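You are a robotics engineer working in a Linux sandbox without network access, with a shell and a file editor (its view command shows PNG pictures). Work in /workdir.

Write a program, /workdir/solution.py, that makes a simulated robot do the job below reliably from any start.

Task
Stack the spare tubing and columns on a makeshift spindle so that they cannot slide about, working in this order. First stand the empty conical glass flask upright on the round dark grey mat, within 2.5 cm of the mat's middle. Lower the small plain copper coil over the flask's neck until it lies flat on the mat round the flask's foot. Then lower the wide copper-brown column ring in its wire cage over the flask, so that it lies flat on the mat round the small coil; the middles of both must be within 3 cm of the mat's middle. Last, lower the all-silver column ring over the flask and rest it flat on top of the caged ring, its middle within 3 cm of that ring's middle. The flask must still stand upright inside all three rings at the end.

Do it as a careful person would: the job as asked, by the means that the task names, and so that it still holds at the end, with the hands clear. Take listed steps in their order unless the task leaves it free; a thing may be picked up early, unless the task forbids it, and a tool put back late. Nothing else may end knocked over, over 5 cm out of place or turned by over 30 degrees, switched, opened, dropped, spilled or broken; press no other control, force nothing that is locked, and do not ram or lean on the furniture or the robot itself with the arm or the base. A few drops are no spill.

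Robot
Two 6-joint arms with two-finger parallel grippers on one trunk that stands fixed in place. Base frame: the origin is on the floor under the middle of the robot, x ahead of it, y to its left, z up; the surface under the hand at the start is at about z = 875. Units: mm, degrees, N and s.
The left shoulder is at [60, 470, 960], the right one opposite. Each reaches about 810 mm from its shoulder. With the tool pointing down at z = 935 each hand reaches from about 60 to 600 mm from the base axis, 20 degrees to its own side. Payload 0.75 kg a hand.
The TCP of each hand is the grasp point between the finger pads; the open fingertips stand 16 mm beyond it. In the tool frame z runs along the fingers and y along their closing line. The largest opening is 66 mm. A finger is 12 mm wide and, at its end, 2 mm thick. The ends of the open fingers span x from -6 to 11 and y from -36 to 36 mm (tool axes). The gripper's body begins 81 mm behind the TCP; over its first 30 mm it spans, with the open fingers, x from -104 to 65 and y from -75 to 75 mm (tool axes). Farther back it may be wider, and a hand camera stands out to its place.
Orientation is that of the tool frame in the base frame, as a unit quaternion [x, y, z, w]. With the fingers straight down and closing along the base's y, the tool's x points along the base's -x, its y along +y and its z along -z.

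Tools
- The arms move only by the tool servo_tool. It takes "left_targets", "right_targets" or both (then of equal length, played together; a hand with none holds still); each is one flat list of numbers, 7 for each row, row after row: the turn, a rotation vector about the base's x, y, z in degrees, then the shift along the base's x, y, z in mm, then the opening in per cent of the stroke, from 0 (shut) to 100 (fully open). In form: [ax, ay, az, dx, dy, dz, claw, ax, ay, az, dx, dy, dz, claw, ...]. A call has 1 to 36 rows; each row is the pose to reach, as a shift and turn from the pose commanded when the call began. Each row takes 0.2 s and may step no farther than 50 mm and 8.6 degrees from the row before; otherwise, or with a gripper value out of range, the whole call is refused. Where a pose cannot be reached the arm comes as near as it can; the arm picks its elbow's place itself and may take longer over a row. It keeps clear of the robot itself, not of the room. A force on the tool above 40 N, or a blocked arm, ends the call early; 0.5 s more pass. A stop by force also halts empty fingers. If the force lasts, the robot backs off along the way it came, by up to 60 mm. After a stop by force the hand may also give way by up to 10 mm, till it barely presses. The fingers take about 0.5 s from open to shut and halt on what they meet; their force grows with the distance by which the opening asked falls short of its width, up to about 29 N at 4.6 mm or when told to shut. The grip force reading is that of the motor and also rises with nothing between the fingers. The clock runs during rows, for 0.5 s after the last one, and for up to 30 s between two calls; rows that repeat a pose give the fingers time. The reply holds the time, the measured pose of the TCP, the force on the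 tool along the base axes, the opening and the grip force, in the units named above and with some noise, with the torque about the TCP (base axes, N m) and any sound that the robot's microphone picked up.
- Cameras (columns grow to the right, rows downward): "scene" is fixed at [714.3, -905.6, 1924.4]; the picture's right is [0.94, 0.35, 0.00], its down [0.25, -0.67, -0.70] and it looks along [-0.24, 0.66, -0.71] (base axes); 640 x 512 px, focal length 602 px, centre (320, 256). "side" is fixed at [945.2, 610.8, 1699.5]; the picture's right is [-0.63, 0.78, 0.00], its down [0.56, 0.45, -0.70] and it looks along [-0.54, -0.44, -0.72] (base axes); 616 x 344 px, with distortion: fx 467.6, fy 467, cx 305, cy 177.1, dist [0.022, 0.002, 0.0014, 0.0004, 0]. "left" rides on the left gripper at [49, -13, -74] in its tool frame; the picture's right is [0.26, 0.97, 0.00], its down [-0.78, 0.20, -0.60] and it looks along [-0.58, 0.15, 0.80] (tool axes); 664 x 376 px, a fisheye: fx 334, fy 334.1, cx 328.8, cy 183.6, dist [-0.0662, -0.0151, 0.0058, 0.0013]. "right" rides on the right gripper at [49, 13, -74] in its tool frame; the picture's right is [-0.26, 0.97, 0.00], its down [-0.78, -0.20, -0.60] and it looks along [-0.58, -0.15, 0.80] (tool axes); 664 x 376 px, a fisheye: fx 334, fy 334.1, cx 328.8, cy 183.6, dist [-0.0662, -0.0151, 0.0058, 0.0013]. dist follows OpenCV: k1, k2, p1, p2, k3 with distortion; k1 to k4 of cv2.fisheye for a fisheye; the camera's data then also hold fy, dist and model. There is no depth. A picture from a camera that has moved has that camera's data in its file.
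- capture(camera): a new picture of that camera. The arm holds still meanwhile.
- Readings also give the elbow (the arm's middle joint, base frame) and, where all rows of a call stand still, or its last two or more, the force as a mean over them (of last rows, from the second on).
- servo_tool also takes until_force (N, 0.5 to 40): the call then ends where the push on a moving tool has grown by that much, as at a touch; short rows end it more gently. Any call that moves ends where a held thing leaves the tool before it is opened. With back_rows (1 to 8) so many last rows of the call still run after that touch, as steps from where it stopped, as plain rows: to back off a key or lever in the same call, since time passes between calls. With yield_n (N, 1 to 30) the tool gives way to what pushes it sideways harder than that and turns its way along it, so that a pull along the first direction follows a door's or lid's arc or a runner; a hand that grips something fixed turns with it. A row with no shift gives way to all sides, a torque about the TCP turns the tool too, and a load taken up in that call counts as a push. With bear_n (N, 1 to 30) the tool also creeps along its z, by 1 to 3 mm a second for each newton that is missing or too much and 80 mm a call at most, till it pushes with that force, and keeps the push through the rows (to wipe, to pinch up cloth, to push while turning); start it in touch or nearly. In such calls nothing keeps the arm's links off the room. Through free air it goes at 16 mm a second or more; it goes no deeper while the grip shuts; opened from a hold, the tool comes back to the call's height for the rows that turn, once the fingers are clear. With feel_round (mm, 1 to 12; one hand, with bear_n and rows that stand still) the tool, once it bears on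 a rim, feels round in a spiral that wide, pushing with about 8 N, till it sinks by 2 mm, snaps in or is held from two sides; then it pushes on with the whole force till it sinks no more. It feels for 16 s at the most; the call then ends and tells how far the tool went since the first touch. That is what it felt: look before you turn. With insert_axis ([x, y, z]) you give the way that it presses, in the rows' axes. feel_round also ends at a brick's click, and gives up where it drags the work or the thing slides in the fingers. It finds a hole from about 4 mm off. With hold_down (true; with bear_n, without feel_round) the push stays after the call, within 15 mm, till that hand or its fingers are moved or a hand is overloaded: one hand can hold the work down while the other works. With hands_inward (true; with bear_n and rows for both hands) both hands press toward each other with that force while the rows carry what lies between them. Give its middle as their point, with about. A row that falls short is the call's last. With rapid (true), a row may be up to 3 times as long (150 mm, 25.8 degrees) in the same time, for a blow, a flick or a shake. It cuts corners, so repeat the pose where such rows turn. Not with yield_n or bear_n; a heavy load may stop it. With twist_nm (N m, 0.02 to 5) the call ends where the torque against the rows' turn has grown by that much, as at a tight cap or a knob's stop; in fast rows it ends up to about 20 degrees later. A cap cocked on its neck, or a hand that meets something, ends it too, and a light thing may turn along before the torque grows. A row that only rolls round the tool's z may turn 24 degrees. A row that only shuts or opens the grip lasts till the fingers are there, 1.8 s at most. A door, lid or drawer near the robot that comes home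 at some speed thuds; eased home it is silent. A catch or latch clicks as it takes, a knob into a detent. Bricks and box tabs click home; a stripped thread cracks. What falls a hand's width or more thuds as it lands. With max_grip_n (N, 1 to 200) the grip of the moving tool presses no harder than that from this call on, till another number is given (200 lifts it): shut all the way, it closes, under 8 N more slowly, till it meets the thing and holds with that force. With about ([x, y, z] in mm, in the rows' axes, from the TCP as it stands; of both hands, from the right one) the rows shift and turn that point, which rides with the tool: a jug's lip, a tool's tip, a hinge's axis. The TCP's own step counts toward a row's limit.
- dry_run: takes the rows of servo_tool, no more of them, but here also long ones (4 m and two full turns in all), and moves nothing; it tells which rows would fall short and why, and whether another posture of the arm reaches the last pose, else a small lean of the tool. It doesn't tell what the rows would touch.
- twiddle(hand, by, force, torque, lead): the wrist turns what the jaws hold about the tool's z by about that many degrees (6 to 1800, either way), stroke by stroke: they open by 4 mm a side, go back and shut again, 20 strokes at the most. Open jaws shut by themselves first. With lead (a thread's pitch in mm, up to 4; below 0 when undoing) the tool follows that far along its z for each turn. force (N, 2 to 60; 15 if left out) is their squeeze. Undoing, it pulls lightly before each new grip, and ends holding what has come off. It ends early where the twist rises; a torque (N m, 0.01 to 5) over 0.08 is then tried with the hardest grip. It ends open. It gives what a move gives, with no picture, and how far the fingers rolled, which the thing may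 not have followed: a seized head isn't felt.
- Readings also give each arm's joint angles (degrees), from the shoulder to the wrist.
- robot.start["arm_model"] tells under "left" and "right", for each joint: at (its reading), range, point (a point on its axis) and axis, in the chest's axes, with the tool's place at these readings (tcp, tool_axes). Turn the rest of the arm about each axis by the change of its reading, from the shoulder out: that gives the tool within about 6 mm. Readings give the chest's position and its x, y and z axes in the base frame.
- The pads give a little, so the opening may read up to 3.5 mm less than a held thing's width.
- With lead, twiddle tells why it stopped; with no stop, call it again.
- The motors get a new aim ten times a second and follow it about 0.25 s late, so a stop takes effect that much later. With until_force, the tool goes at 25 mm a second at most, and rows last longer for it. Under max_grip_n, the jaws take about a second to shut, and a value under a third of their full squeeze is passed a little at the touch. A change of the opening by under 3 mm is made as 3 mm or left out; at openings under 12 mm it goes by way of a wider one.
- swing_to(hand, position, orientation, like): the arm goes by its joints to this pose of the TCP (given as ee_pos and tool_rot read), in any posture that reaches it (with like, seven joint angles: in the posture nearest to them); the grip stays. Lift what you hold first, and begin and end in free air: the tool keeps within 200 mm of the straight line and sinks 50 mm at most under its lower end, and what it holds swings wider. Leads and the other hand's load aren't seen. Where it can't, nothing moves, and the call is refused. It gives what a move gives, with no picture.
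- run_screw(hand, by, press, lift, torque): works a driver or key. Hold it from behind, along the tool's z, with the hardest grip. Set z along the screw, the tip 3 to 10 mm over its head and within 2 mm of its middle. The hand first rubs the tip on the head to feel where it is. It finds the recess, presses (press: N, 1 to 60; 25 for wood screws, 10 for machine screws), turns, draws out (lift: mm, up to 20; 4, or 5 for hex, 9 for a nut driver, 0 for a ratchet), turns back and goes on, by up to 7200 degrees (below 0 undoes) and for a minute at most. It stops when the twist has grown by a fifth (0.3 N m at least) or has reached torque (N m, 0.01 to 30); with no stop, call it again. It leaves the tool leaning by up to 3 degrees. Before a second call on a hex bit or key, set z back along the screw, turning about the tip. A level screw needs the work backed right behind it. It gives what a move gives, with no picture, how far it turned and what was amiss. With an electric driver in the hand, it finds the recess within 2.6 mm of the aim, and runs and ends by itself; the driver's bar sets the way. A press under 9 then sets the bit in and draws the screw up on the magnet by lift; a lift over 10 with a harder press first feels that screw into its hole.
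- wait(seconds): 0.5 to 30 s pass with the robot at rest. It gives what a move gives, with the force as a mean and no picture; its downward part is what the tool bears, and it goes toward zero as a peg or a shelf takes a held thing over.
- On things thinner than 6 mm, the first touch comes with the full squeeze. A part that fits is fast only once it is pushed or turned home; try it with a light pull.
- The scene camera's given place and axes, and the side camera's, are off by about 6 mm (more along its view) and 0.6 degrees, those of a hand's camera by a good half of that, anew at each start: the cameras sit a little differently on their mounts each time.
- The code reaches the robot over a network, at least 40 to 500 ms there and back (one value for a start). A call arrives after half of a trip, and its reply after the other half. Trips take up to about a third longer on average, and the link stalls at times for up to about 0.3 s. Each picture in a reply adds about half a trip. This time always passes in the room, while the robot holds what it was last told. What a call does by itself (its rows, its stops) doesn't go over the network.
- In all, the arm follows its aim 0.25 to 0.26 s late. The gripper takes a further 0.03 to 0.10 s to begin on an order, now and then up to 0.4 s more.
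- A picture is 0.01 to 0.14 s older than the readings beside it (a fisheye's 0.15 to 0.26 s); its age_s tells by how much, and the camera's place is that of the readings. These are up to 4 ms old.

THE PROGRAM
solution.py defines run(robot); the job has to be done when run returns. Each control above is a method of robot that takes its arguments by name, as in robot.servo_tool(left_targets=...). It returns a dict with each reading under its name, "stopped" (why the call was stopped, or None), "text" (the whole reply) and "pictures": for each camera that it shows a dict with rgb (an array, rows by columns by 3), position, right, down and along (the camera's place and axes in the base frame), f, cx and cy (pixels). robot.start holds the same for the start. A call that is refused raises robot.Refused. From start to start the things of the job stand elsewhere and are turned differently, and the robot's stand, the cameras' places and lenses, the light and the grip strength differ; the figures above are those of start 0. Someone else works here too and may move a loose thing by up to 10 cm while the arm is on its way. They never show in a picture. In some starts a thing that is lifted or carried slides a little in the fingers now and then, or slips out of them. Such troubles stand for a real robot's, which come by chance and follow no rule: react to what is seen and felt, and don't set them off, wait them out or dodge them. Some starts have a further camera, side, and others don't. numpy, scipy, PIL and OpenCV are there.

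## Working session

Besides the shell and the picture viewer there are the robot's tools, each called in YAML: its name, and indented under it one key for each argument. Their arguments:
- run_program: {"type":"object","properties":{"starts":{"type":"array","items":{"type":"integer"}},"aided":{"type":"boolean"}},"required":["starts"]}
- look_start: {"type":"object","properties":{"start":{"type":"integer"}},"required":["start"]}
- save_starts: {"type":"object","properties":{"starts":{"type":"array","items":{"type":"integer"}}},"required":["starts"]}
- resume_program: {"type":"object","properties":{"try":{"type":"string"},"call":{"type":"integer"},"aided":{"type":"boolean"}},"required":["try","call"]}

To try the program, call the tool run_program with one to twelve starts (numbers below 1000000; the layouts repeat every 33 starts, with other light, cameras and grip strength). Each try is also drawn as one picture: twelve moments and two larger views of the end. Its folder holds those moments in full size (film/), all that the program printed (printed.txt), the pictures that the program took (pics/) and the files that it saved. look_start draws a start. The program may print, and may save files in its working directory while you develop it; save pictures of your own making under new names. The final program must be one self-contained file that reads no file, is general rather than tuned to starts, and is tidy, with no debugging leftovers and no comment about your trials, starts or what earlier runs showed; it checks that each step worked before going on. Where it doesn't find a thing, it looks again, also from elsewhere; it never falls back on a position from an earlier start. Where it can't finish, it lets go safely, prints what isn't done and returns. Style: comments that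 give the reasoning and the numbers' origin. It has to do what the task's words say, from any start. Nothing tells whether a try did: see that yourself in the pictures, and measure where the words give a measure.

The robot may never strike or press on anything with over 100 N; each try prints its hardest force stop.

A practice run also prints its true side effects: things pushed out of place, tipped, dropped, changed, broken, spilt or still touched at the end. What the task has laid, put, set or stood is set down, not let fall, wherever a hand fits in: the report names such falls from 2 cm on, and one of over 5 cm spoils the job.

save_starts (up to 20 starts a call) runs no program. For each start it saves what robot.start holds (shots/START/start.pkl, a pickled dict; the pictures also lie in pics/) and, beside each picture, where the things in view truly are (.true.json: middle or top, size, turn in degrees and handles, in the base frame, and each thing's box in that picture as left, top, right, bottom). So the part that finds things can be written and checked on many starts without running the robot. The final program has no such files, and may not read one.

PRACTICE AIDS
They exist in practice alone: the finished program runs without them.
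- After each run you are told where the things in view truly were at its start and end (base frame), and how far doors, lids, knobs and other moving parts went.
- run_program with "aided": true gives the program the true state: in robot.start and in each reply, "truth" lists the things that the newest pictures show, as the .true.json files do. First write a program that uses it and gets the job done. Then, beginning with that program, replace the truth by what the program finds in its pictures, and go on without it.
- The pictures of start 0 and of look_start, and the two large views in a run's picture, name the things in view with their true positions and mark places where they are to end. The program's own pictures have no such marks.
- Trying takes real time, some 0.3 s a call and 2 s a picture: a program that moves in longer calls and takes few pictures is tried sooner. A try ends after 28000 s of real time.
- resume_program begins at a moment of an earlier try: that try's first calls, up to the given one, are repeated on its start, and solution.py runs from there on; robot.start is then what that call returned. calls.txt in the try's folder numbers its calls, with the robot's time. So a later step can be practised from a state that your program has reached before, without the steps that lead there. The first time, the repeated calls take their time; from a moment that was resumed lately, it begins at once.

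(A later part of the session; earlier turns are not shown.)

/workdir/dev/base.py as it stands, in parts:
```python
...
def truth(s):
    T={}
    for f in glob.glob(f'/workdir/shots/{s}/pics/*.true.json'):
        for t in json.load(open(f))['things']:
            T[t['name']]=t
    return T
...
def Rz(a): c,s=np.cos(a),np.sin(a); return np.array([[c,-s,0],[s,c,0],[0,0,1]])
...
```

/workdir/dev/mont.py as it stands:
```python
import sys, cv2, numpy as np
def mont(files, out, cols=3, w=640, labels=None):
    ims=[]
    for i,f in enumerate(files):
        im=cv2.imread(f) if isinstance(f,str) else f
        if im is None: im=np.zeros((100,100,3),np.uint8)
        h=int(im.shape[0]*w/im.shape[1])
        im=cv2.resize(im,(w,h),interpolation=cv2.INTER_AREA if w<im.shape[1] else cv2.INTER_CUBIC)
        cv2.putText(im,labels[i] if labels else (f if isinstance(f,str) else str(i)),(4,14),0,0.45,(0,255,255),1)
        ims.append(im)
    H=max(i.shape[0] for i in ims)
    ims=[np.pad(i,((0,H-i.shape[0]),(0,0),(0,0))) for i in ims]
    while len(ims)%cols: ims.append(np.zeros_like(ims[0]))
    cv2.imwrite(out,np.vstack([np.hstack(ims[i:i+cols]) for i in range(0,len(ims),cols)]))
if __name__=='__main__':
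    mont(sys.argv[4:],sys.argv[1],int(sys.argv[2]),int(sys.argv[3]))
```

View /workdir/dev/m1.png

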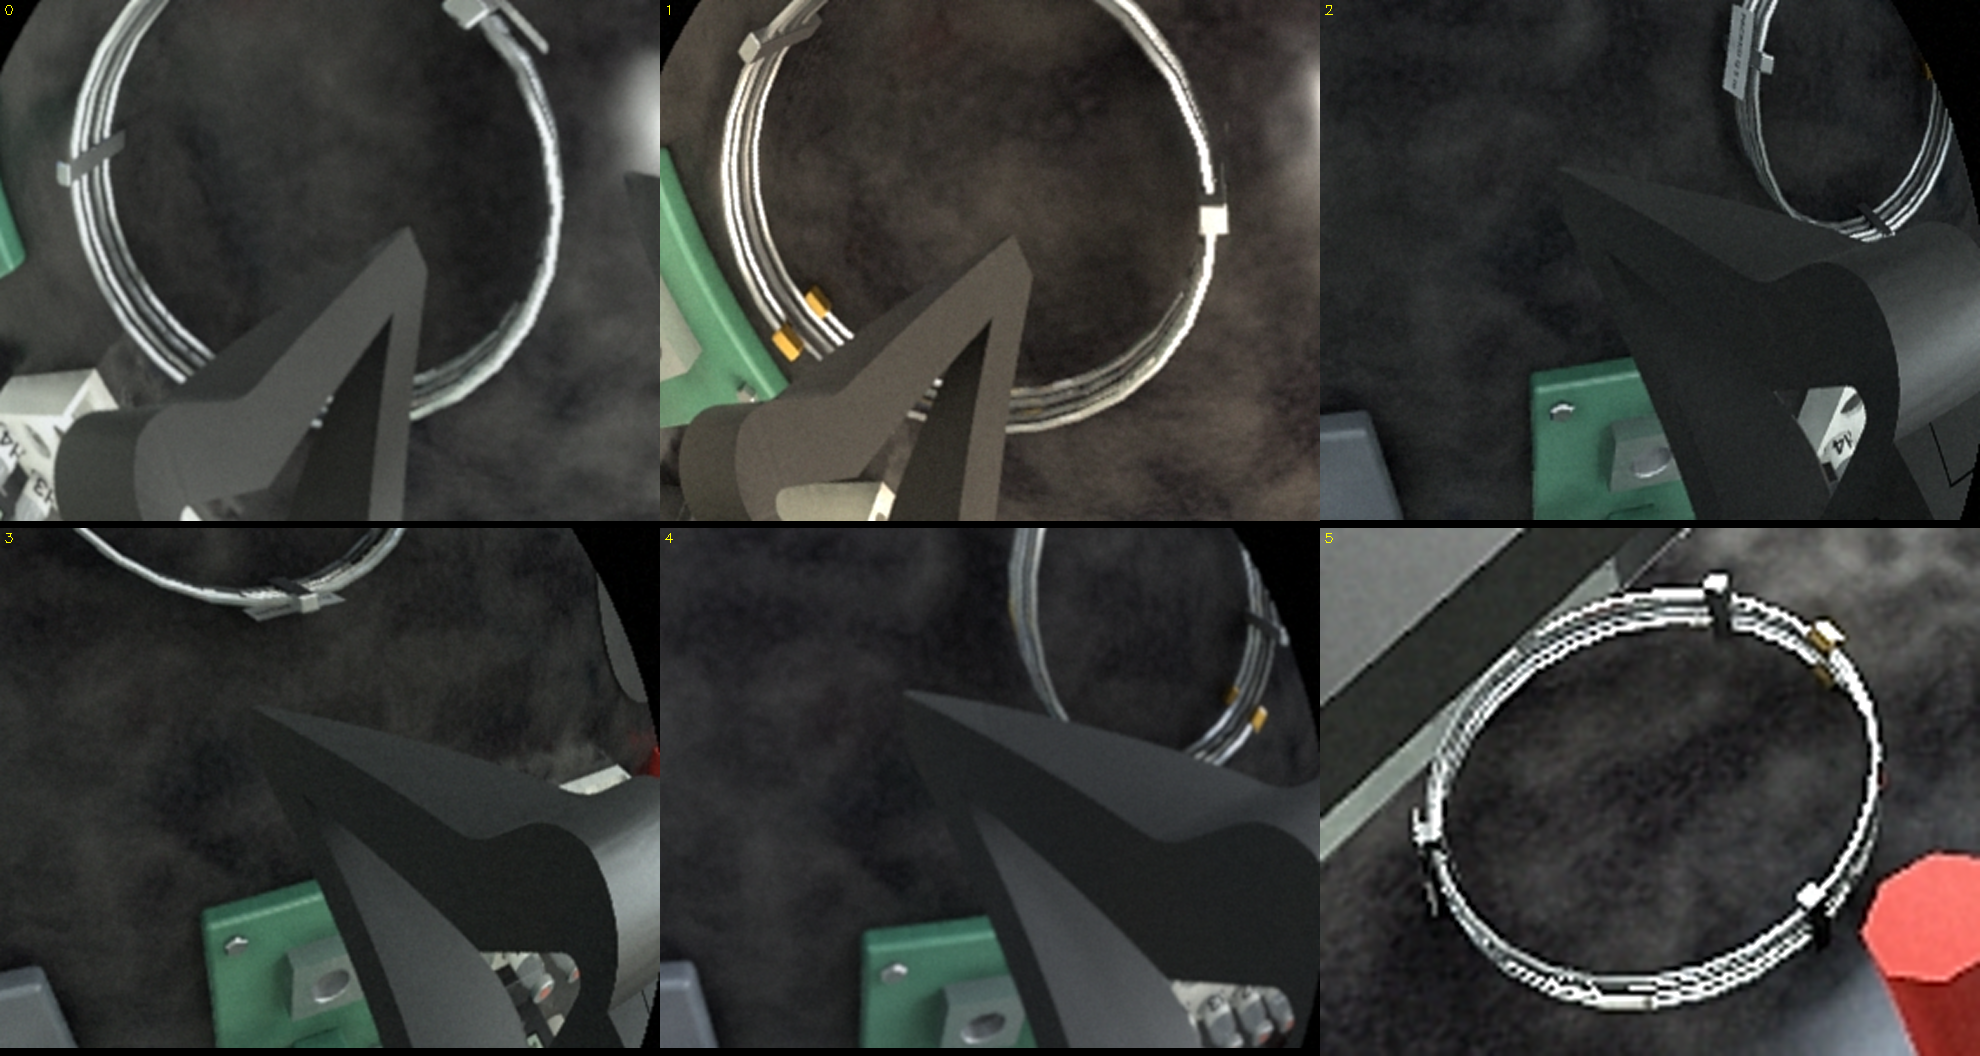

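```bash
cd /workdir; cat > dev/vis.py <<'E'
import numpy as np, cv2
from scipy.spatial.transform import Rotation as Rot
UP=np.array([0.,0.,1.])
def unit(v): return v/np.linalg.norm(v,axis=-1,keepdims=True)
def turn(v): return Rot.from_rotvec(v).as_matrix()
def cross_matrix(v): return np.array([[0,-v[2],v[1]],[v[2],0,-v[0]],[-v[1],v[0],0]])

FINGER=np.array([(x,y,z) for z,xs,ys in [(17,(-4,10),(-1,3)),(-25,(-22,20),(2,24)),(-45,(-32,31),(4,31)),(-58,(-32,31),(5,31)),(-75,(-24,24),(6,31))] for x in xs for y in ys],float)
HAND_EYE={'left':np.array([49.,-13,-74]),'right':np.array([49.,13,-74])}

class View:
    def __init__(s,pic,fingers=None):
        s.origin=np.array(pic['position'],float)
        u,_,vt=np.linalg.svd(np.array([pic['right'],pic['down'],pic['along']],float).T); s.axes=u@vt
        s.focal=np.array([pic['f'],pic.get('fy',pic['f'])]); s.middle=np.array([pic['cx'],pic['cy']])
        s.dist=pic.get('dist'); s.fisheye=pic.get('model')=='fisheye'
        s.rgb=pic['rgb']
        rgb=pic['rgb'].astype(np.float32); s.h,s.w=rgb.shape[:2]
        few=rgb[::4,::4].reshape(-1,3); hi,lo=few.max(1),few.min(1)
        dull=few[(lo>20)&(hi<130)&(hi<1.6*lo)]
        tint=np.median(dull/dull.mean(1,keepdims=True),0) if len(dull)>100 else np.ones(3)
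        rgb=rgb/tint.astype(np.float32)
        s.chan={'grey':rgb.mean(2),'white':(rgb[...,2]*2+rgb[...,1])/3,'copper':np.maximum(rgb[...,0]-rgb[...,2],0)}
        s.seen=np.ones((s.h,s.w),np.uint8)
        if s.fisheye:
            v,u=np.mgrid[:s.h,:s.w]; s.seen[np.hypot(u-s.middle[0],v-s.middle[1])>0.985*s.focal[0]]=0
        if fingers is not None:
            t=np.linspace(0,1,6)[:,None,None,None]
            for f in fingers:
                pts=s.project((f[:,None]*t+f[None]*(1-t)).reshape(-1,3))
                cv2.fillConvexPoly(s.seen,cv2.convexHull(pts.astype(np.int32)),0)
        s.seen[:3]=s.seen[-3:]=0; s.seen[:,:3]=s.seen[:,-3:]=0
        s.cache={}
    def project(s,P):
        X=((P-s.origin)@s.axes).astype(np.float32); x,y,z=X[...,0],X[...,1],X[...,2]
        if s.fisheye:
            r=np.hypot(x,y)+1e-6; t=np.arctan2(r,z); t2=np.minimum(t*t,2); k=[float(c) for c in s.dist]
            g=t*(1+t2*(k[0]+t2*(k[1]+t2*(k[2]+t2*k[3]))))/r
            a,b=x*g,y*g
        else:
            z=np.maximum(z,1); a,b=x/z,y/z
            if s.dist is not None:
                k1,k2,p1,p2,k3=[float(c) for c in s.dist]; r2=np.minimum(a*a+b*b,2); g=1+r2*(k1+r2*(k2+r2*k3))
                a,b=a*g+2*p1*a*b+p2*(r2+2*a*a),b*g+p1*(r2+2*b*b)+2*p2*a*b
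        return np.stack([a,b],-1)*s.focal.astype(np.float32)+s.middle.astype(np.float32)
    def response(s,kind,way,size,blur):
        key=(kind,way,size,blur)
        if key in s.cache: return s.cache[key]
        if blur is None:
            n=np.array([np.cos(way*np.pi/8),np.sin(way*np.pi/8)])
            chan,floor,along={'wire':('white',8,1.5),'copper':('copper',8,2.),'step':('grey',3,3.5)}[kind]
            across=max(0.6,0.35*size); along=max(along,across)
            v,u=np.mgrid[-8:9,-8:9]
            def smooth(d):
                k=np.exp(-0.5*(((u*n[0]+v*n[1]-d)/across)**2+((v*n[0]-u*n[1])/along)**2))
                return (k/k.sum()).astype(np.float32)
            img=s.chan[chan]
            if kind=='wire':
                mid=cv2.filter2D(img,-1,smooth(0))
                side=[cv2.warpAffine(mid,np.array([[1,0,d*n[0]],[0,1,d*n[1]]]),(s.w,s.h),borderMode=cv2.BORDER_REPLICATE) for d in(-size,size)]
                r=np.maximum(mid-np.maximum(*side),0)
            else:
                r=cv2.filter2D(img,-1,smooth(size)-smooth(-size))
                r=np.abs(r) if kind=='step' else np.maximum(r,0)
            r=r/(cv2.dilate(r,np.ones((5,5),np.uint8))+floor)
            out=r*s.seen
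        else:
            r=s.response(kind,way,size,None)
            wide=cv2.blur(r,(2*int(3*blur+6)+1,)*2)
            out=((cv2.GaussianBlur(r,(0,0),blur) if blur else r)-wide)*np.float32(np.hypot(1,0.6*blur))*s.seen
        s.cache[key]=out
        return out

SIZES=np.array([1.6,2.6,4.2,6.8])
DIM=dict(cage_in=66.5,cage_out=81.,cage_lo=1.3,cage_hi=32.7,sil_r=80.,sil_lo=5.,sil_p=6.,coil_in=48.4,coil_out=54.7,coil_h=15.5,coil_w=1.6,foot_r=30.,foot_z=1.3,lip_r=14.,lip_z=104.5,mat_a=101.,mat_b=110.)
def hoop(r,z,n,ry=None,start=0.):
    a=start+np.arange(n)*2*np.pi/n; ry=ry or r
    return np.stack([r*np.cos(a),ry*np.sin(a),z+0*a],1),unit(np.stack([-r*np.sin(a),ry*np.cos(a),0*a],1))
def outline(name,eye,D=DIM):
    """list of (kind, points, tangents, wire radius, weight); eye in the thing's frame"""
    def facing(P,T):
        n=unit(np.cross(T,P-eye)); return n*np.sign(np.sum(n*np.cross(T,UP),1)+1e-9)[:,None]
    def rim(rs,zs,wire,n,side):
        C=np.array([hoop(r,z,n)[0] for r in rs for z in zs]); T=hoop(1,0,n)[1]
        N=unit(np.cross(T,C.mean(0)-eye))*(1 if eye[2]<0 else -1)*side
        return C[np.argmax(np.sum(C*N,2),0),np.arange(n)]+wire*N,-T*side
    if name=='flask':
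        return [('wire',*hoop(D['foot_r'],D['foot_z'],40),1.2,1.),('wire',*hoop(D['lip_r'],D['lip_z'],28),1.3,1.)]
    if name=='mat':
        return [('step',*hoop(D['mat_a'],2.,120,D['mat_b']),0,1.)]
    if name=='coil':
        w=D['coil_w'];a=((D['coil_in']+w,D['coil_out']-w),(w,D['coil_h']-w),w,48)
        return [('copper',*rim(*a,1),0,1.),('copper',*rim(*a,-1),0,0.6)]
    if name=='cage':
        rs=(D['cage_in'],D['cage_out']);o=[('wire',*hoop(r,D['cage_hi'],48),1.2,1.) for r in rs]
        for r,side in zip(rs,(-1,1)):
            P,T=hoop(r,D['cage_lo'],48); k=side*np.sum(unit(eye-P)*np.cross(T,UP),1)>0.15
            o.append(('wire',P[k],T[k],1.2,0.6))
        a=((D.get('cu_in',69.),D.get('cu_out',78.)),(D.get('cu_lo',5.),D.get('cu_hi',29.)),0,32)
        return o+[('copper',*rim(*a,1),0,0.5),('copper',*rim(*a,-1),0,0.5)]
    if name=='silver':
        o=[]
        for k in range(4):
            o.append(('wire',*hoop(D['sil_r'],D['sil_lo']+D['sil_p']*(k+np.arange(40)/40),40),1.6,1.))
        return o

class Probes:
    def __init__(s,view,name,c,R,D=DIM):
        s.view=view;pts=[];keys=[];wts=[]
        for kind,P,T,wire,wt in outline(name,(view.origin-c)@R,D):
            if not len(P): continue
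            W=c+P@R.T; d=view.project(W+T@R.T)-view.project(W-T@R.T)
            way=np.round(np.arctan2(-d[:,0],d[:,1])*8/np.pi).astype(int)%(16 if kind=='copper' else 8)
            half=wire*view.focal[0]/np.linalg.norm(W-view.origin,axis=1)
            size=SIZES[np.argmin(np.abs(np.log(SIZES[:,None]/(1.1*half+1.0))),0)] if wire else np.full(len(P),1.)
            pts.append(P);keys+=[(kind,int(w),float(z)) for w,z in zip(way,size)];wts+=[wt]*len(P)
        s.pts=np.vstack(pts);s.wts=np.array(wts,np.float32)
        s.groups={k:[i for i,j in enumerate(keys) if j==k] for k in set(keys)}
    def values(s,px,blur):
        out=np.zeros(px.shape[:2],np.float32)
        for k,i in s.groups.items():
            out[:,i]=cv2.remap(s.view.response(*k,blur),np.ascontiguousarray(px[:,i]),None,cv2.INTER_LINEAR)
        return out
    def score(s,c,R,blur):
        px=s.view.project(c[:,None]+s.pts@R.transpose(0,2,1))
        return s.values(px,blur)@s.wts/s.wts.sum()
    def seen(s,c,R):
        px=s.view.project(c+s.pts@R.T)
        return float(cv2.remap(s.view.seen,px[None],None,cv2.INTER_NEAREST)[0]@s.wts/s.wts.sum())

def spread(view,c,aim=0.,shift=1.,slide=0.,tilt=0.,yaw=0.):
    A=np.zeros((6,11)); A[:3,:3]=-cross_matrix(c-view.origin)*np.radians(aim); A[3:5,:2]=np.eye(2)*np.radians(aim)
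    A[:3,3:6]=np.eye(3)*shift; A[:2,6:8]=np.eye(2)*slide; A[3:,8:]=np.diag(np.radians([tilt+0.01,tilt+0.01,yaw+0.01]))
    return np.linalg.cholesky(A@A.T)
def fit(view,name,c,R,L,blurs=(8,4,2,1,0),D=DIM,n=300,seed=0):
    rng=np.random.default_rng(seed)
    def pose(z):
        x=z@L.T
        return c+x[:,:3],turn(x[:,3:]*[1,1,0])@R@turn(x[:,3:]*[0,0,1])
    mean,cov=np.zeros(6),np.eye(6)
    for blur in blurs:
        cs,Rs=pose(mean[None]);pr=Probes(view,name,cs[0],Rs[0],D)
        for it in range(5):
            z=rng.multivariate_normal(mean,cov,n*(4 if blur==blurs[0] and it==0 else 1)); z[0]=mean
            sc=pr.score(*pose(z),blur)-0.002*np.sum(np.minimum(z*z,100),1)
            best=z[np.argsort(-sc)[:n//10]]
            d=best-mean; mean=best.mean(0); cov=0.35*cov+0.65*(0.5*d.T@d/len(d)+0.5*np.cov(best.T))*1.3
    cs,Rs=pose(mean[None]);pr=Probes(view,name,cs[0],Rs[0],D)
    return cs[0],Rs[0],float(pr.score(cs,Rs,0)[0]),pr.seen(cs[0],Rs[0])
def draw(view,name,c,R,im=None,S=2,col=None,D=DIM):
    if im is None:
        im=cv2.resize(view.rgb[:,:,::-1],None,fx=S,fy=S,interpolation=cv2.INTER_CUBIC)
        ct,_=cv2.findContours(view.seen,cv2.RETR_LIST,cv2.CHAIN_APPROX_NONE); cv2.drawContours(im,[k*S for k in ct],-1,(255,0,0),1)
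    for kind,P,T,wire,wt in outline(name,(view.origin-c)@R,D):
        for u in view.project(c+P@R.T):
            if np.abs(u).max()<3000: cv2.circle(im,tuple(((u+0.5)*S*4-2).astype(int).tolist()),5,col or {'wire':(0,255,0),'copper':(255,255,0),'step':(255,0,255)}[kind],-1,cv2.LINE_AA,2)
    return im
E
cat > dev/t1.py <<'E'
import sys,time; sys.path.insert(0,'dev')
from base import *
from vis import *
from mont import mont
np.set_printoptions(suppress=True,linewidth=200,precision=1)
NM={'flask':'conical flask','mat':'mouse mat','coil':'tubing coil','cage':'capillary column','silver':'packed column'}
CAMAX={'left':np.array([[0.26,0.97,0],[-0.78,0.2,-0.6],[-0.58,0.15,0.8]]).T,'right':np.array([[-0.26,0.97,0],[-0.78,-0.2,-0.6],[-0.58,-0.15,0.8]]).T}
def handview(pic,side,width):
    v=View(pic);u,_,vt=np.linalg.svd(CAMAX[side]);Rt=v.axes@(u@vt).T;p=v.origin-Rt@HAND_EYE[side]
    F=[p+((FINGER+[0,width/2,0])*[1,sg,1])@Rt.T for sg in(1,-1)]
    v=View(pic,F);v.tool=(p,Rt);return v
def data():
  for run,s in (('004_start0',0),('006_start1',1)):
    T=truth(s)
    for e in pickle.load(open(f'runs/{run}/log.pkl','rb')):
        if e['cam'] not in('left','right'): continue
        nm=[k for k,v in NM.items() if e['tag']==k or e['tag'].startswith(v)]
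        if not nm: continue
        nm=nm[0];v=handview(e['pic'],e['cam'],e['read'][e['cam']+'_width'])
        t=T[NM[nm]]
        for tt in e['read'].get('truth',[]):
            if tt['name']==NM[nm]: t=tt
        c=np.array(t['centre']);c[2]-=t['size'][2]/2
        yield e,nm,v,c,t
if __name__=='__main__':
  ims=[];out=[]
  for e,nm,v,c,t in data():
    t0=time.time()
    r=max((fit(v,nm,c,Rz(y),spread(v,c,aim=3,shift=4,yaw=60 if nm=='silver' else 0),seed=k) for k,y in enumerate((0,2,4))),key=lambda r:r[2])
    cc,R,sc,seen=r
    print(e['cam'],e['tag'].ljust(24),'dc',cc-c,'tilt',np.degrees(np.cross(UP,R[:,2]))[:2],'intool',np.degrees(np.cross(UP,R[:,2]))@v.tool[1],f'sc {sc:.2f} seen {seen:.2f} t {time.time()-t0:.1f}',np.degrees(np.arctan2(R[1,0],R[0,0])).round()-t['yaw'] if nm=='silver' else '')
    ims.append(draw(v,nm,cc,R)); out.append((cc,R))
  pickle.dump(out,open('dev/fit1.pkl','wb'))
  mont(ims[:15],'dev/m1.png',3,664);mont(ims[15:],'dev/m2.png',4,500)
E
python3 dev/t1.py
```

```text
right silver                   dc [-9.8 -1.5 -7.4] tilt [-0.5  1.9] intool [0.5 1.9 0. ] sc 0.08 seen 0.69 t 0.6 215.0
right silver                   dc [-7.7 -2.6 -4.7] tilt [-0.5  1.8] intool [0.5 1.8 0. ] sc 0.05 seen 0.62 t 0.7 220.0
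right silver                   dc [-3.1 -3.2 -8.5] tilt [-0.8  1.5] intool [-1.1  1.3  0. ] sc 0.12 seen 0.65 t 0.9 96.0
right silver                   dc [-0.8 -2.8 -6.5] tilt [-0.2  1.5] intool [-1.5  0.2  0. ] sc 0.13 seen 0.59 t 0.7 187.0
left cage                     dc [ -1.7 -14.2   1.7] tilt [-3.8 -1. ] intool [ 3.8 -1.   0.1] sc 0.09 seen 0.72 t 0.9 
left cage                     dc [-3.1 -7.9  1.2] tilt [-3.1 -1. ] intool [ 3.1 -1.  -0. ] sc 0.09 seen 0.61 t 1.1 
left cage                     dc [-2.3  1.1 -5.5] tilt [2.  1.1] intool [ 0.3  2.3 -0.1] sc 0.10 seen 0.79 t 1.1 
left cage                     dc [-5.7  1.2  8.4] tilt [-3.7  0.1] intool [ 0.1 -3.7  0.1] sc 0.12 seen 0.64 t 1.1 
left coil                     dc [-12.7  -7.3 -33.7] tilt [-0.7  5.4] intool [4.  3.7 0. ] sc 0.14 seen 0.70 t 0.6 
left coil                     dc [ -7.4  -4.9 -31.3] tilt [0.1 4. ] intool [ 2.5  3.1 -0. ] sc 0.12 seen 0.70 t 0.5 
left coil                     dc [ 1.8 -0.3  4.8] tilt [ 5.5 -4.8] intool [-5.5 -4.8 -0.2] sc 0.08 seen 0.71 t 0.7 
left flask                    dc [ -9.4 -10.7  -8.6] tilt [-3.   4.2] intool [4.7 2.1 0. ] sc 0.45 seen 1.00 t 0.7 
left flask                    dc [-8.1 -5.8 -8.4] tilt [-3.3  4.2] intool [4.9 2.  0. ] sc 0.36 seen 0.94 t 0.7 
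left flask                    dc [-5.7 -4.2 -7.7] tilt [-2.9  4.3] intool [ 4.4  2.2 -1.4] sc 0.38 seen 0.60 t 0.6 
left flask                    dc [-5.8  0.8 -1.9] tilt [-2.6  4.4] intool [ 3.9  2.5 -2.1] sc 0.46 seen 1.00 t 0.5 
left capillary column hover   dc [ 6.7 15.4  1. ] tilt [-0.8  1. ] intool [ 1.  -0.8  0. ] sc 0.15 seen 0.51 t 1.2 
left capillary column at      dc [-6.2  1.8 -7. ] tilt [-4.9  4.5] intool [ 4.5 -4.9  0. ] sc 0.08 seen 0.53 t 1.1 
left capillary column shut    dc [-9.3  5.3 -8. ] tilt [-2.3  7.1] intool [ 7.2 -2.3  0. ] sc 0.05 seen 0.44 t 1.2 
left capillary column up      dc [-9.  10.1 -3.9] tilt [1.6 5.6] intool [ 5.6  1.6 -0. ] sc 0.08 seen 0.41 t 1.1 
left capillary column up2     dc [-8.2  8.5 -3.5] tilt [-1.   5.8] intool [ 5.8 -1.   0. ] sc 0.07 seen 0.42 t 1.1 
left tubing coil hover        dc [-0.8 10.1  2.1] tilt [ 3.8 -1.7] intool [-0.3  4.1  0. ] sc 0.08 seen 0.65 t 0.6 
left tubing coil at           dc [11.9  0.  -3.4] tilt [3.  4.8] intool [5.5 1.3 0. ] sc 0.15 seen 0.65 t 0.5 
left tubing coil shut         dc [11.9  1.2 -3.7] tilt [2.6 3.9] intool [4.6 1.1 0. ] sc 0.14 seen 0.54 t 0.7 
left tubing coil up           dc [16.1  0.9 -7.8] tilt [1.6 2.2] intool [ 2.6  0.8 -0. ] sc 0.13 seen 0.56 t 0.6 
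left tubing coil up2          dc [12.7  1.7 -3.6] tilt [1.9 4.3] intool [ 4.7  0.3 -0. ] sc 0.13 seen 0.53 t 0.5 
right packed column hover      dc [-1.5 -4.7 -4.5] tilt [1.1 0.8] intool [-0.9 -1.1 -0. ] sc 0.13 seen 0.55 t 0.6 -89.0
right packed column at         dc [ 0.3 -5.2 -5.9] tilt [-0.2  0.8] intool [-0.8  0.2  0. ] sc 0.13 seen 0.49 t 0.7 161.0
right packed column shut       dc [-0.7 -5.9 -3.2] tilt [1.2 2.1] intool [-2.1 -1.2 -0. ] sc 0.14 seen 0.38 t 0.7 154.0
right packed column up         dc [-0.5 -5.  -3.9] tilt [1.6 2.4] intool [-2.4 -1.6 -0. ] sc 0.11 seen 0.34 t 0.7 67.0
right packed column up2        dc [-0.8 -3.2 -3.9] tilt [0.6 1. ] intool [-1.  -0.6 -0. ] sc 0.11 seen 0.39 t 0.7 134.0
left conical flask hover      dc [-3.1  5.4 -8. ] tilt [1.8 2.2] intool [-0.5  2.8  0.1] sc 0.43 seen 0.75 t 0.6 
left conical flask at         dc [-4.8  4.7 -2.5] tilt [1.9 3.1] intool [-0.1  3.6  0. ] sc 0.40 seen 0.81 t 0.5 
left conical flask shut       dc [-4.7  5.3 -1.5] tilt [2.  2.9] intool [-0.3  3.5  0. ] sc 0.34 seen 0.69 t 0.5 
left conical flask up         dc [-4.8  4.4  0.5] tilt [1.8 3.3] intool [ 0.   3.7 -0. ] sc 0.34 seen 0.69 t 0.5 
```

View /workdir/dev/m1.png

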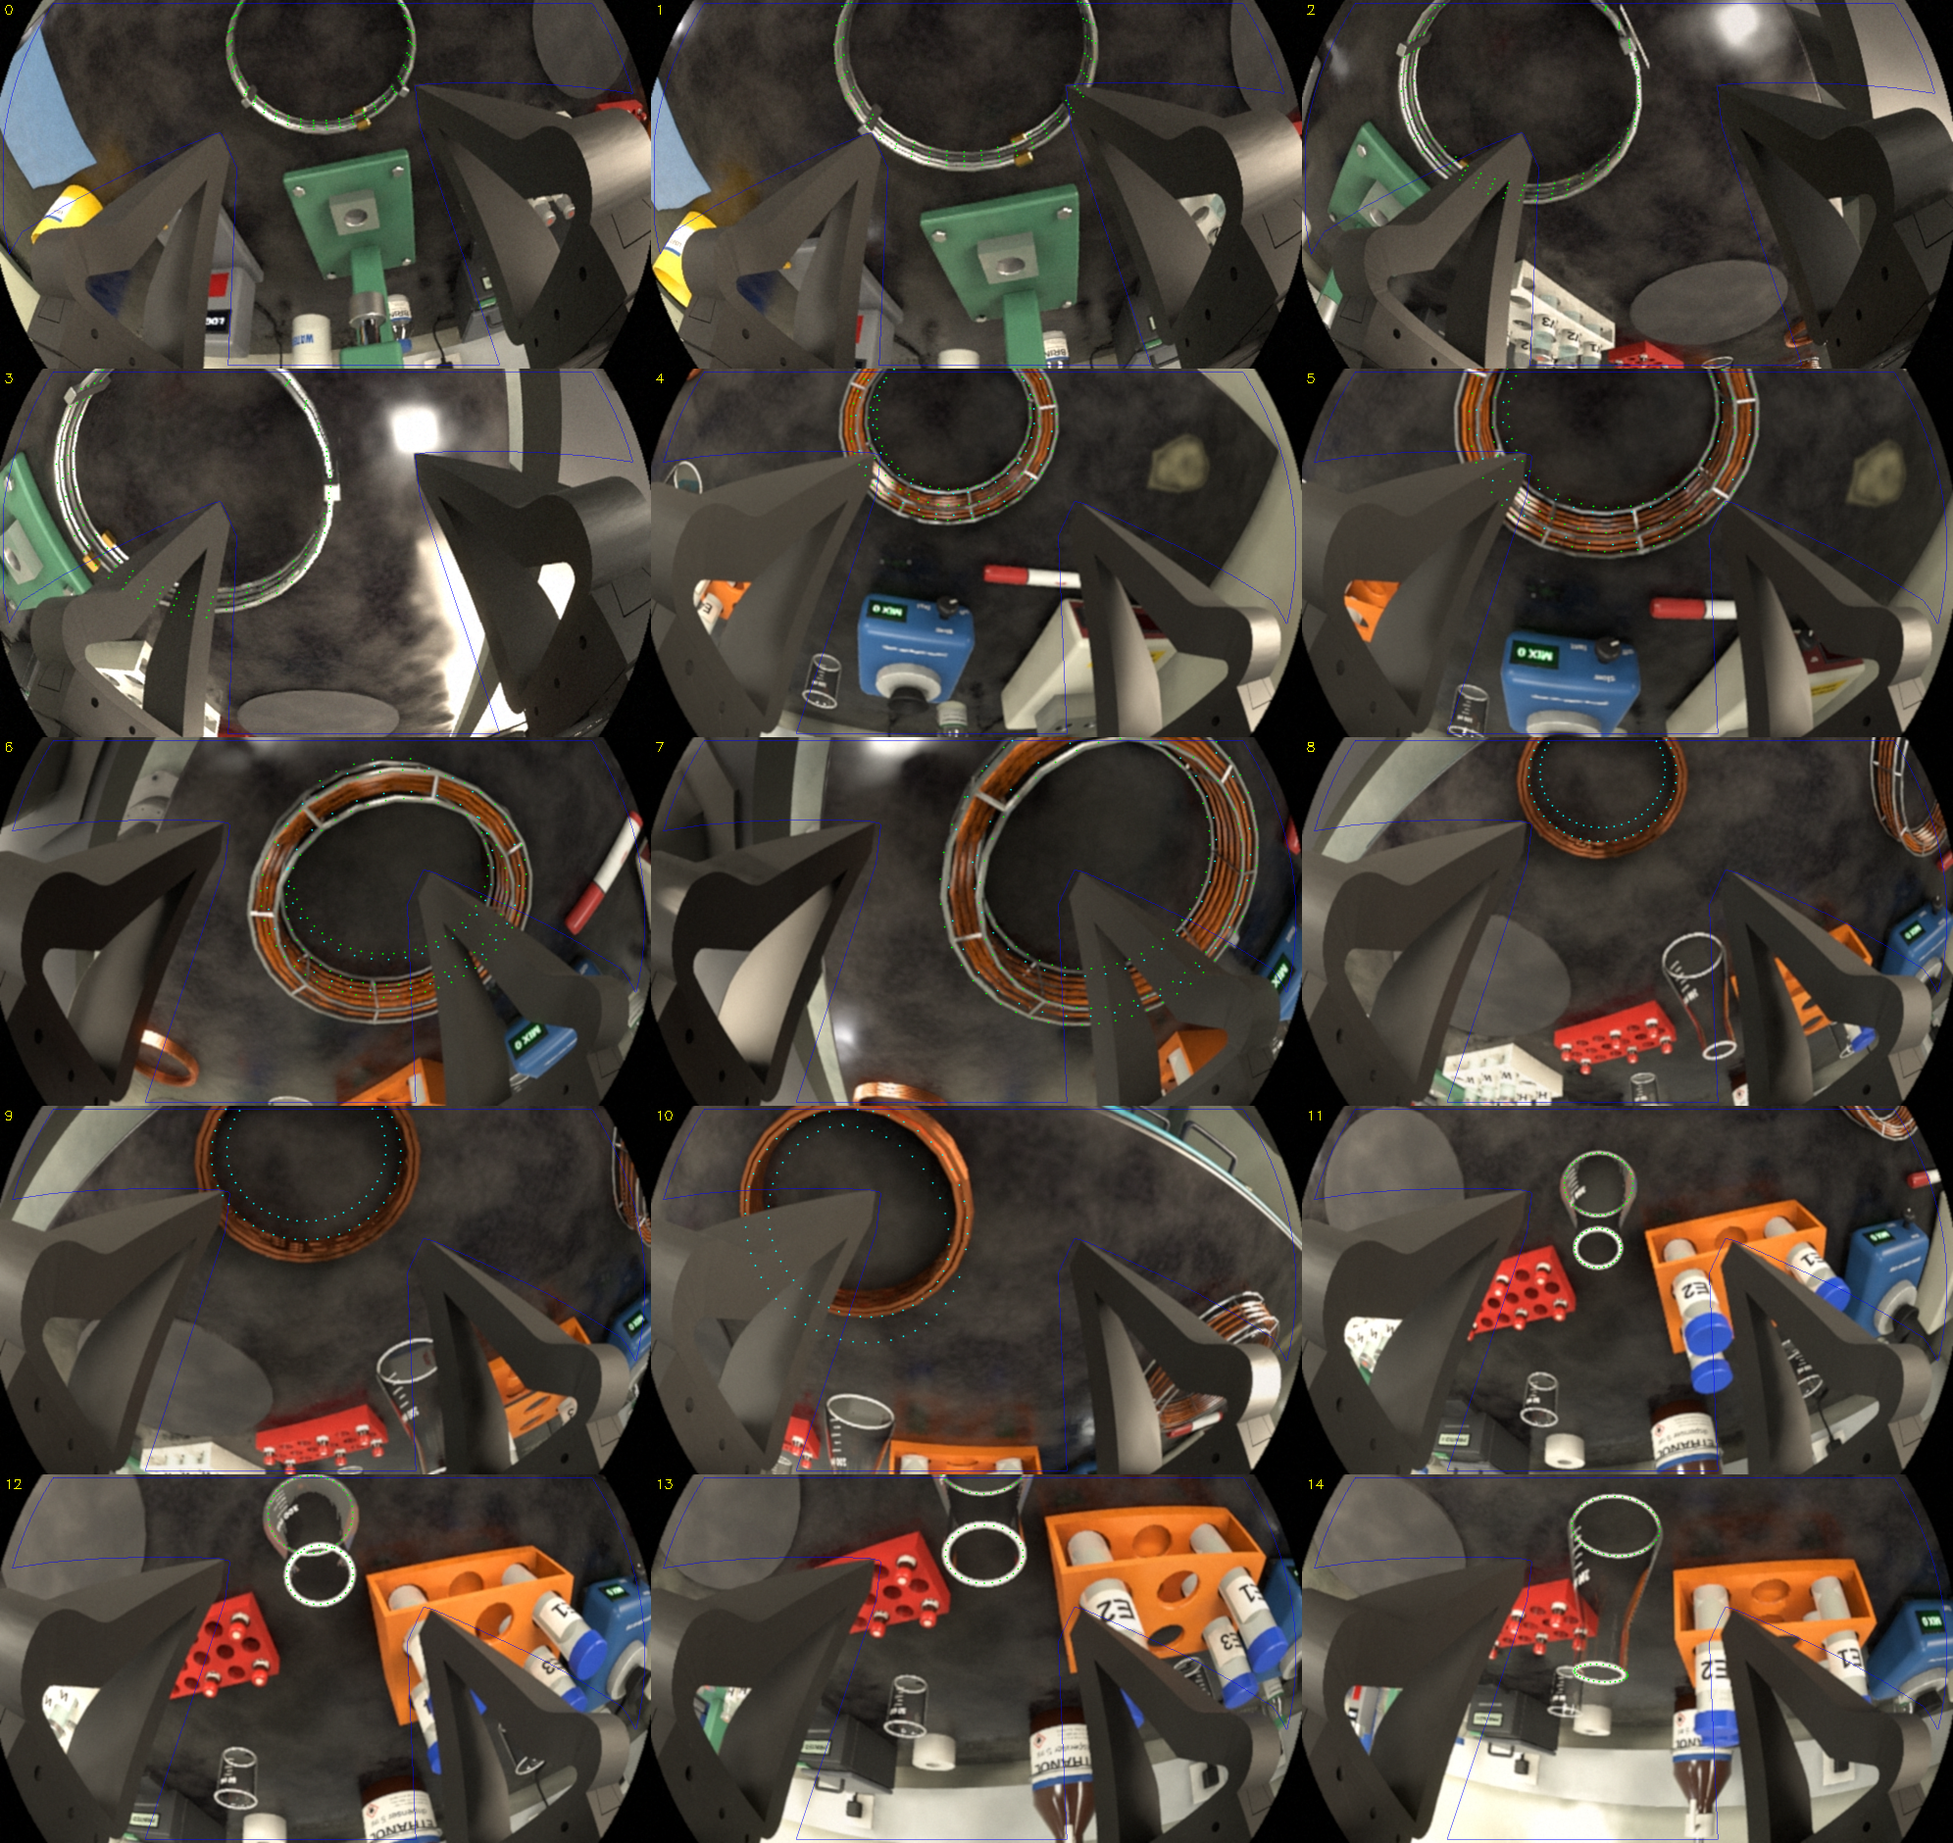

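```bash
cd /workdir; sed -i 's/return C\[np.argmax(np.sum(C\*N,2),0),np.arange(n)\]+wire\*N,-T\*side/return C[np.argmax(np.sum(C*N,2),0),np.arange(n)]+wire*N,T*side/; s/cage_in=66.5,cage_out=81./cage_in=68.8,cage_out=81.3/; s/sil_r=80./sil_r=78./' dev/vis.py
cat > dev/t2.py <<'E'
import sys,time; sys.path.insert(0,'dev')
from t1 import *
from scipy.optimize import minimize
name=sys.argv[1]
keys={'cage':['cage_in','cage_lo','cu_in','cu_out','cu_lo','cu_hi'],'coil':['coil_in','coil_h','coil_w'],'silver':['sil_p'],'flask':['lip_r','lip_z']}[name]
D=dict(DIM,cu_in=71.,cu_out=79.,cu_lo=5.,cu_hi=29.)
items=[]
for e,nm,v,c,t in data():
    if nm!=name: continue
    r=max((fit(v,nm,c,Rz(y),spread(v,c,aim=3,shift=4,yaw=60 if nm=='silver' else 0),seed=k,D=D) for k,y in enumerate((0,2,4))),key=lambda r:r[2])
    items.append([v,r[0],r[1],c,e,t])
def refit(D,keep=False):
    tot=0
    for it in items:
        v,c,R=it[:3]
        r=fit(v,name,c,R,spread(v,c,aim=0.5,shift=1.5,tilt=1,yaw=20 if name=='silver' else 0),blurs=(1,0),D=D,n=200)
        tot+=r[2]/r[3]
        if keep:
            it[1],it[2]=r[:2]
    return tot/len(items)
best=refit(D,True)
for step in (1,0.5,0.25):
  for k in keys:
    for sg in(1,-1):
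        while True:
            D2=dict(D);D2[k]+=sg*step*(0.5 if k=='sil_p' else 1);sc=refit(D2)
            if sc>best+0.0005: D=D2;best=sc;refit(D,True)
            else: break
  print(name,round(best,3),{k:D[k] for k in keys},flush=True)
ims=[]
for v,cc,R,c,e,t in items:
    pr=Probes(v,name,cc,R,D)
    print(e['cam'],e['tag'].ljust(24),'dc',cc-c,'intool',np.degrees(np.cross(UP,R[:,2]))@v.tool[1],'sc %.2f'%(pr.score(cc[None],R[None],0)[0]/pr.seen(cc,R)),(np.degrees(np.arctan2(R[1,0],R[0,0])).round()-t['yaw'])%360 if name=='silver' else '')
    ims.append(draw(v,name,cc,R,D=D))
mont(ims[2:6],f'dev/f_{name}.png',2,1000)
E
export OMP_NUM_THREADS=1; (python3 dev/t2.py cage; python3 dev/t2.py flask) > dev/o1.txt & (python3 dev/t2.py coil; python3 dev/t2.py silver) > dev/o2.txt; wait; cat dev/o1.txt dev/o2.txt
```

```text
cage 0.379 {'cage_in': 67.8, 'cage_lo': 3.3, 'cu_in': 71.0, 'cu_out': 79.0, 'cu_lo': 4.0, 'cu_hi': 29.0}
cage 0.382 {'cage_in': 67.8, 'cage_lo': 2.8, 'cu_in': 71.0, 'cu_out': 79.0, 'cu_lo': 4.0, 'cu_hi': 29.0}
cage 0.389 {'cage_in': 68.05, 'cage_lo': 2.55, 'cu_in': 71.0, 'cu_out': 79.0, 'cu_lo': 4.0, 'cu_hi': 29.0}
left cage                     dc [ -4.4 -18.7  12.6] intool [ 4.8 -0.1  0.1] sc 0.49 
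left cage                     dc [ -3.9 -12.2   9. ] intool [ 4.7 -0.3 -0. ] sc 0.52 
left cage                     dc [-3.4 -3.2  9.4] intool [ 1.2 -4.1  0.1] sc 0.50 
left cage                     dc [-3.4 -0.   6.3] intool [-0.4 -3.9  0.1] sc 0.51 
left capillary column hover   dc [-5.3 13.1  8.5] intool [ 0.5  1.7 -0. ] sc 0.55 
left capillary column at      dc [-8.1  9.3 -2.4] intool [ 7.4 -0.7  0. ] sc 0.24 
left capillary column shut    dc [-8.1  8.9 -3.3] intool [6.8 0.2 0. ] sc 0.24 
left capillary column up      dc [-8.7  9.1 -2.9] intool [ 7.  -0.2 -0. ] sc 0.25 
left capillary column up2     dc [-7.8  9.5 -2.6] intool [ 7.1 -0.6  0. ] sc 0.20 
flask 0.502 {'lip_r': 14.0, 'lip_z': 105.5}
flask 0.538 {'lip_r': 13.5, 'lip_z': 107.0}
flask 0.549 {'lip_r': 13.25, 'lip_z': 107.5}
left flask                    dc [ -9.7 -10.5  -8.1] intool [4.5 1.1 0. ] sc 0.55 
left flask                    dc [-8.4 -5.7 -6.6] intool [4.6 1.  0. ] sc 0.48 
left flask                    dc [-6.5 -3.9 -6.6] intool [ 4.   1.  -1.3] sc 0.62 
left flask                    dc [-3.3 -0.5 -5.1] intool [ 3.3  1.3 -1.8] sc 0.56 
left conical flask hover      dc [-4.2  5.6 -6.3] intool [-0.6  1.8  0.1] sc 0.58 
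left conical flask at         dc [-4.7  4.7 -3.4] intool [-0.5  2.2  0.1] sc 0.54 
left conical flask shut       dc [-4.4  5.3 -2.8] intool [-0.6  2.1  0.1] sc 0.54 
left conical flask up         dc [-4.1  4.2 -1.3] intool [-0.5  2.5  0.1] sc 0.52 
coil 0.425 {'coil_in': 48.4, 'coil_h': 15.5, 'coil_w': 1.6}
coil 0.425 {'coil_in': 48.4, 'coil_h': 15.5, 'coil_w': 1.6}
coil 0.429 {'coil_in': 48.15, 'coil_h': 15.0, 'coil_w': 1.6}
left coil                     dc [-13.9  -4.4   1.8] intool [5.  2.8 0. ] sc 0.41 
left coil                     dc [-10.2  -1.    0.8] intool [ 3.9  0.4 -0. ] sc 0.40 
left coil                     dc [-7.5 -1.1  2.1] intool [3.  3.  0.1] sc 0.43 
left tubing coil hover        dc [ 5.8 11.4  3.5] intool [ 0.   2.7 -0. ] sc 0.44 
left tubing coil at           dc [5.  9.4 3.5] intool [ 0.   2.1 -0. ] sc 0.44 
left tubing coil shut         dc [4.6 9.6 3.9] intool [-0.4  1.9 -0. ] sc 0.47 
left tubing coil up           dc [5.6 9.5 4.1] intool [-0.3  1.7 -0. ] sc 0.48 
left tubing coil up2          dc [ 5.7 10.3  3.7] intool [-0.3  1.3 -0. ] sc 0.37 
silver 0.213 {'sil_p': 6.0}
silver 0.213 {'sil_p': 6.0}
silver 0.228 {'sil_p': 6.0}
right silver                   dc [-11.1  -1.1  -0.9] intool [1.  1.6 0. ] sc 0.09 227.0
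right silver                   dc [-7.   0.1 -2.6] intool [0.3 0.1 0. ] sc 0.11 118.0
right silver                   dc [-5.3 -3.7 -4.2] intool [-0.9  0.5  0. ] sc 0.18 106.0
right silver                   dc [-3.  -4.2 -4. ] intool [-1.4 -0.4  0. ] sc 0.22 143.0
right packed column hover      dc [-3.8 -6.1 -1.5] intool [-0.6 -1.6 -0. ] sc 0.17 257.0
right packed column at         dc [-2.7 -8.6 -2.8] intool [-1.  -1.4 -0. ] sc 0.29 170.0
right packed column shut       dc [-3.5 -7.6 -1.5] intool [-2.6 -1.7 -0. ] sc 0.36 85.0
right packed column up         dc [-2.9 -6.6 -1.7] intool [-2.4 -1.8 -0. ] sc 0.35 73.0
right packed column up2        dc [-3.2 -4.4 -2.4] intool [-1.1 -0.7 -0. ] sc 0.29 88.0
```

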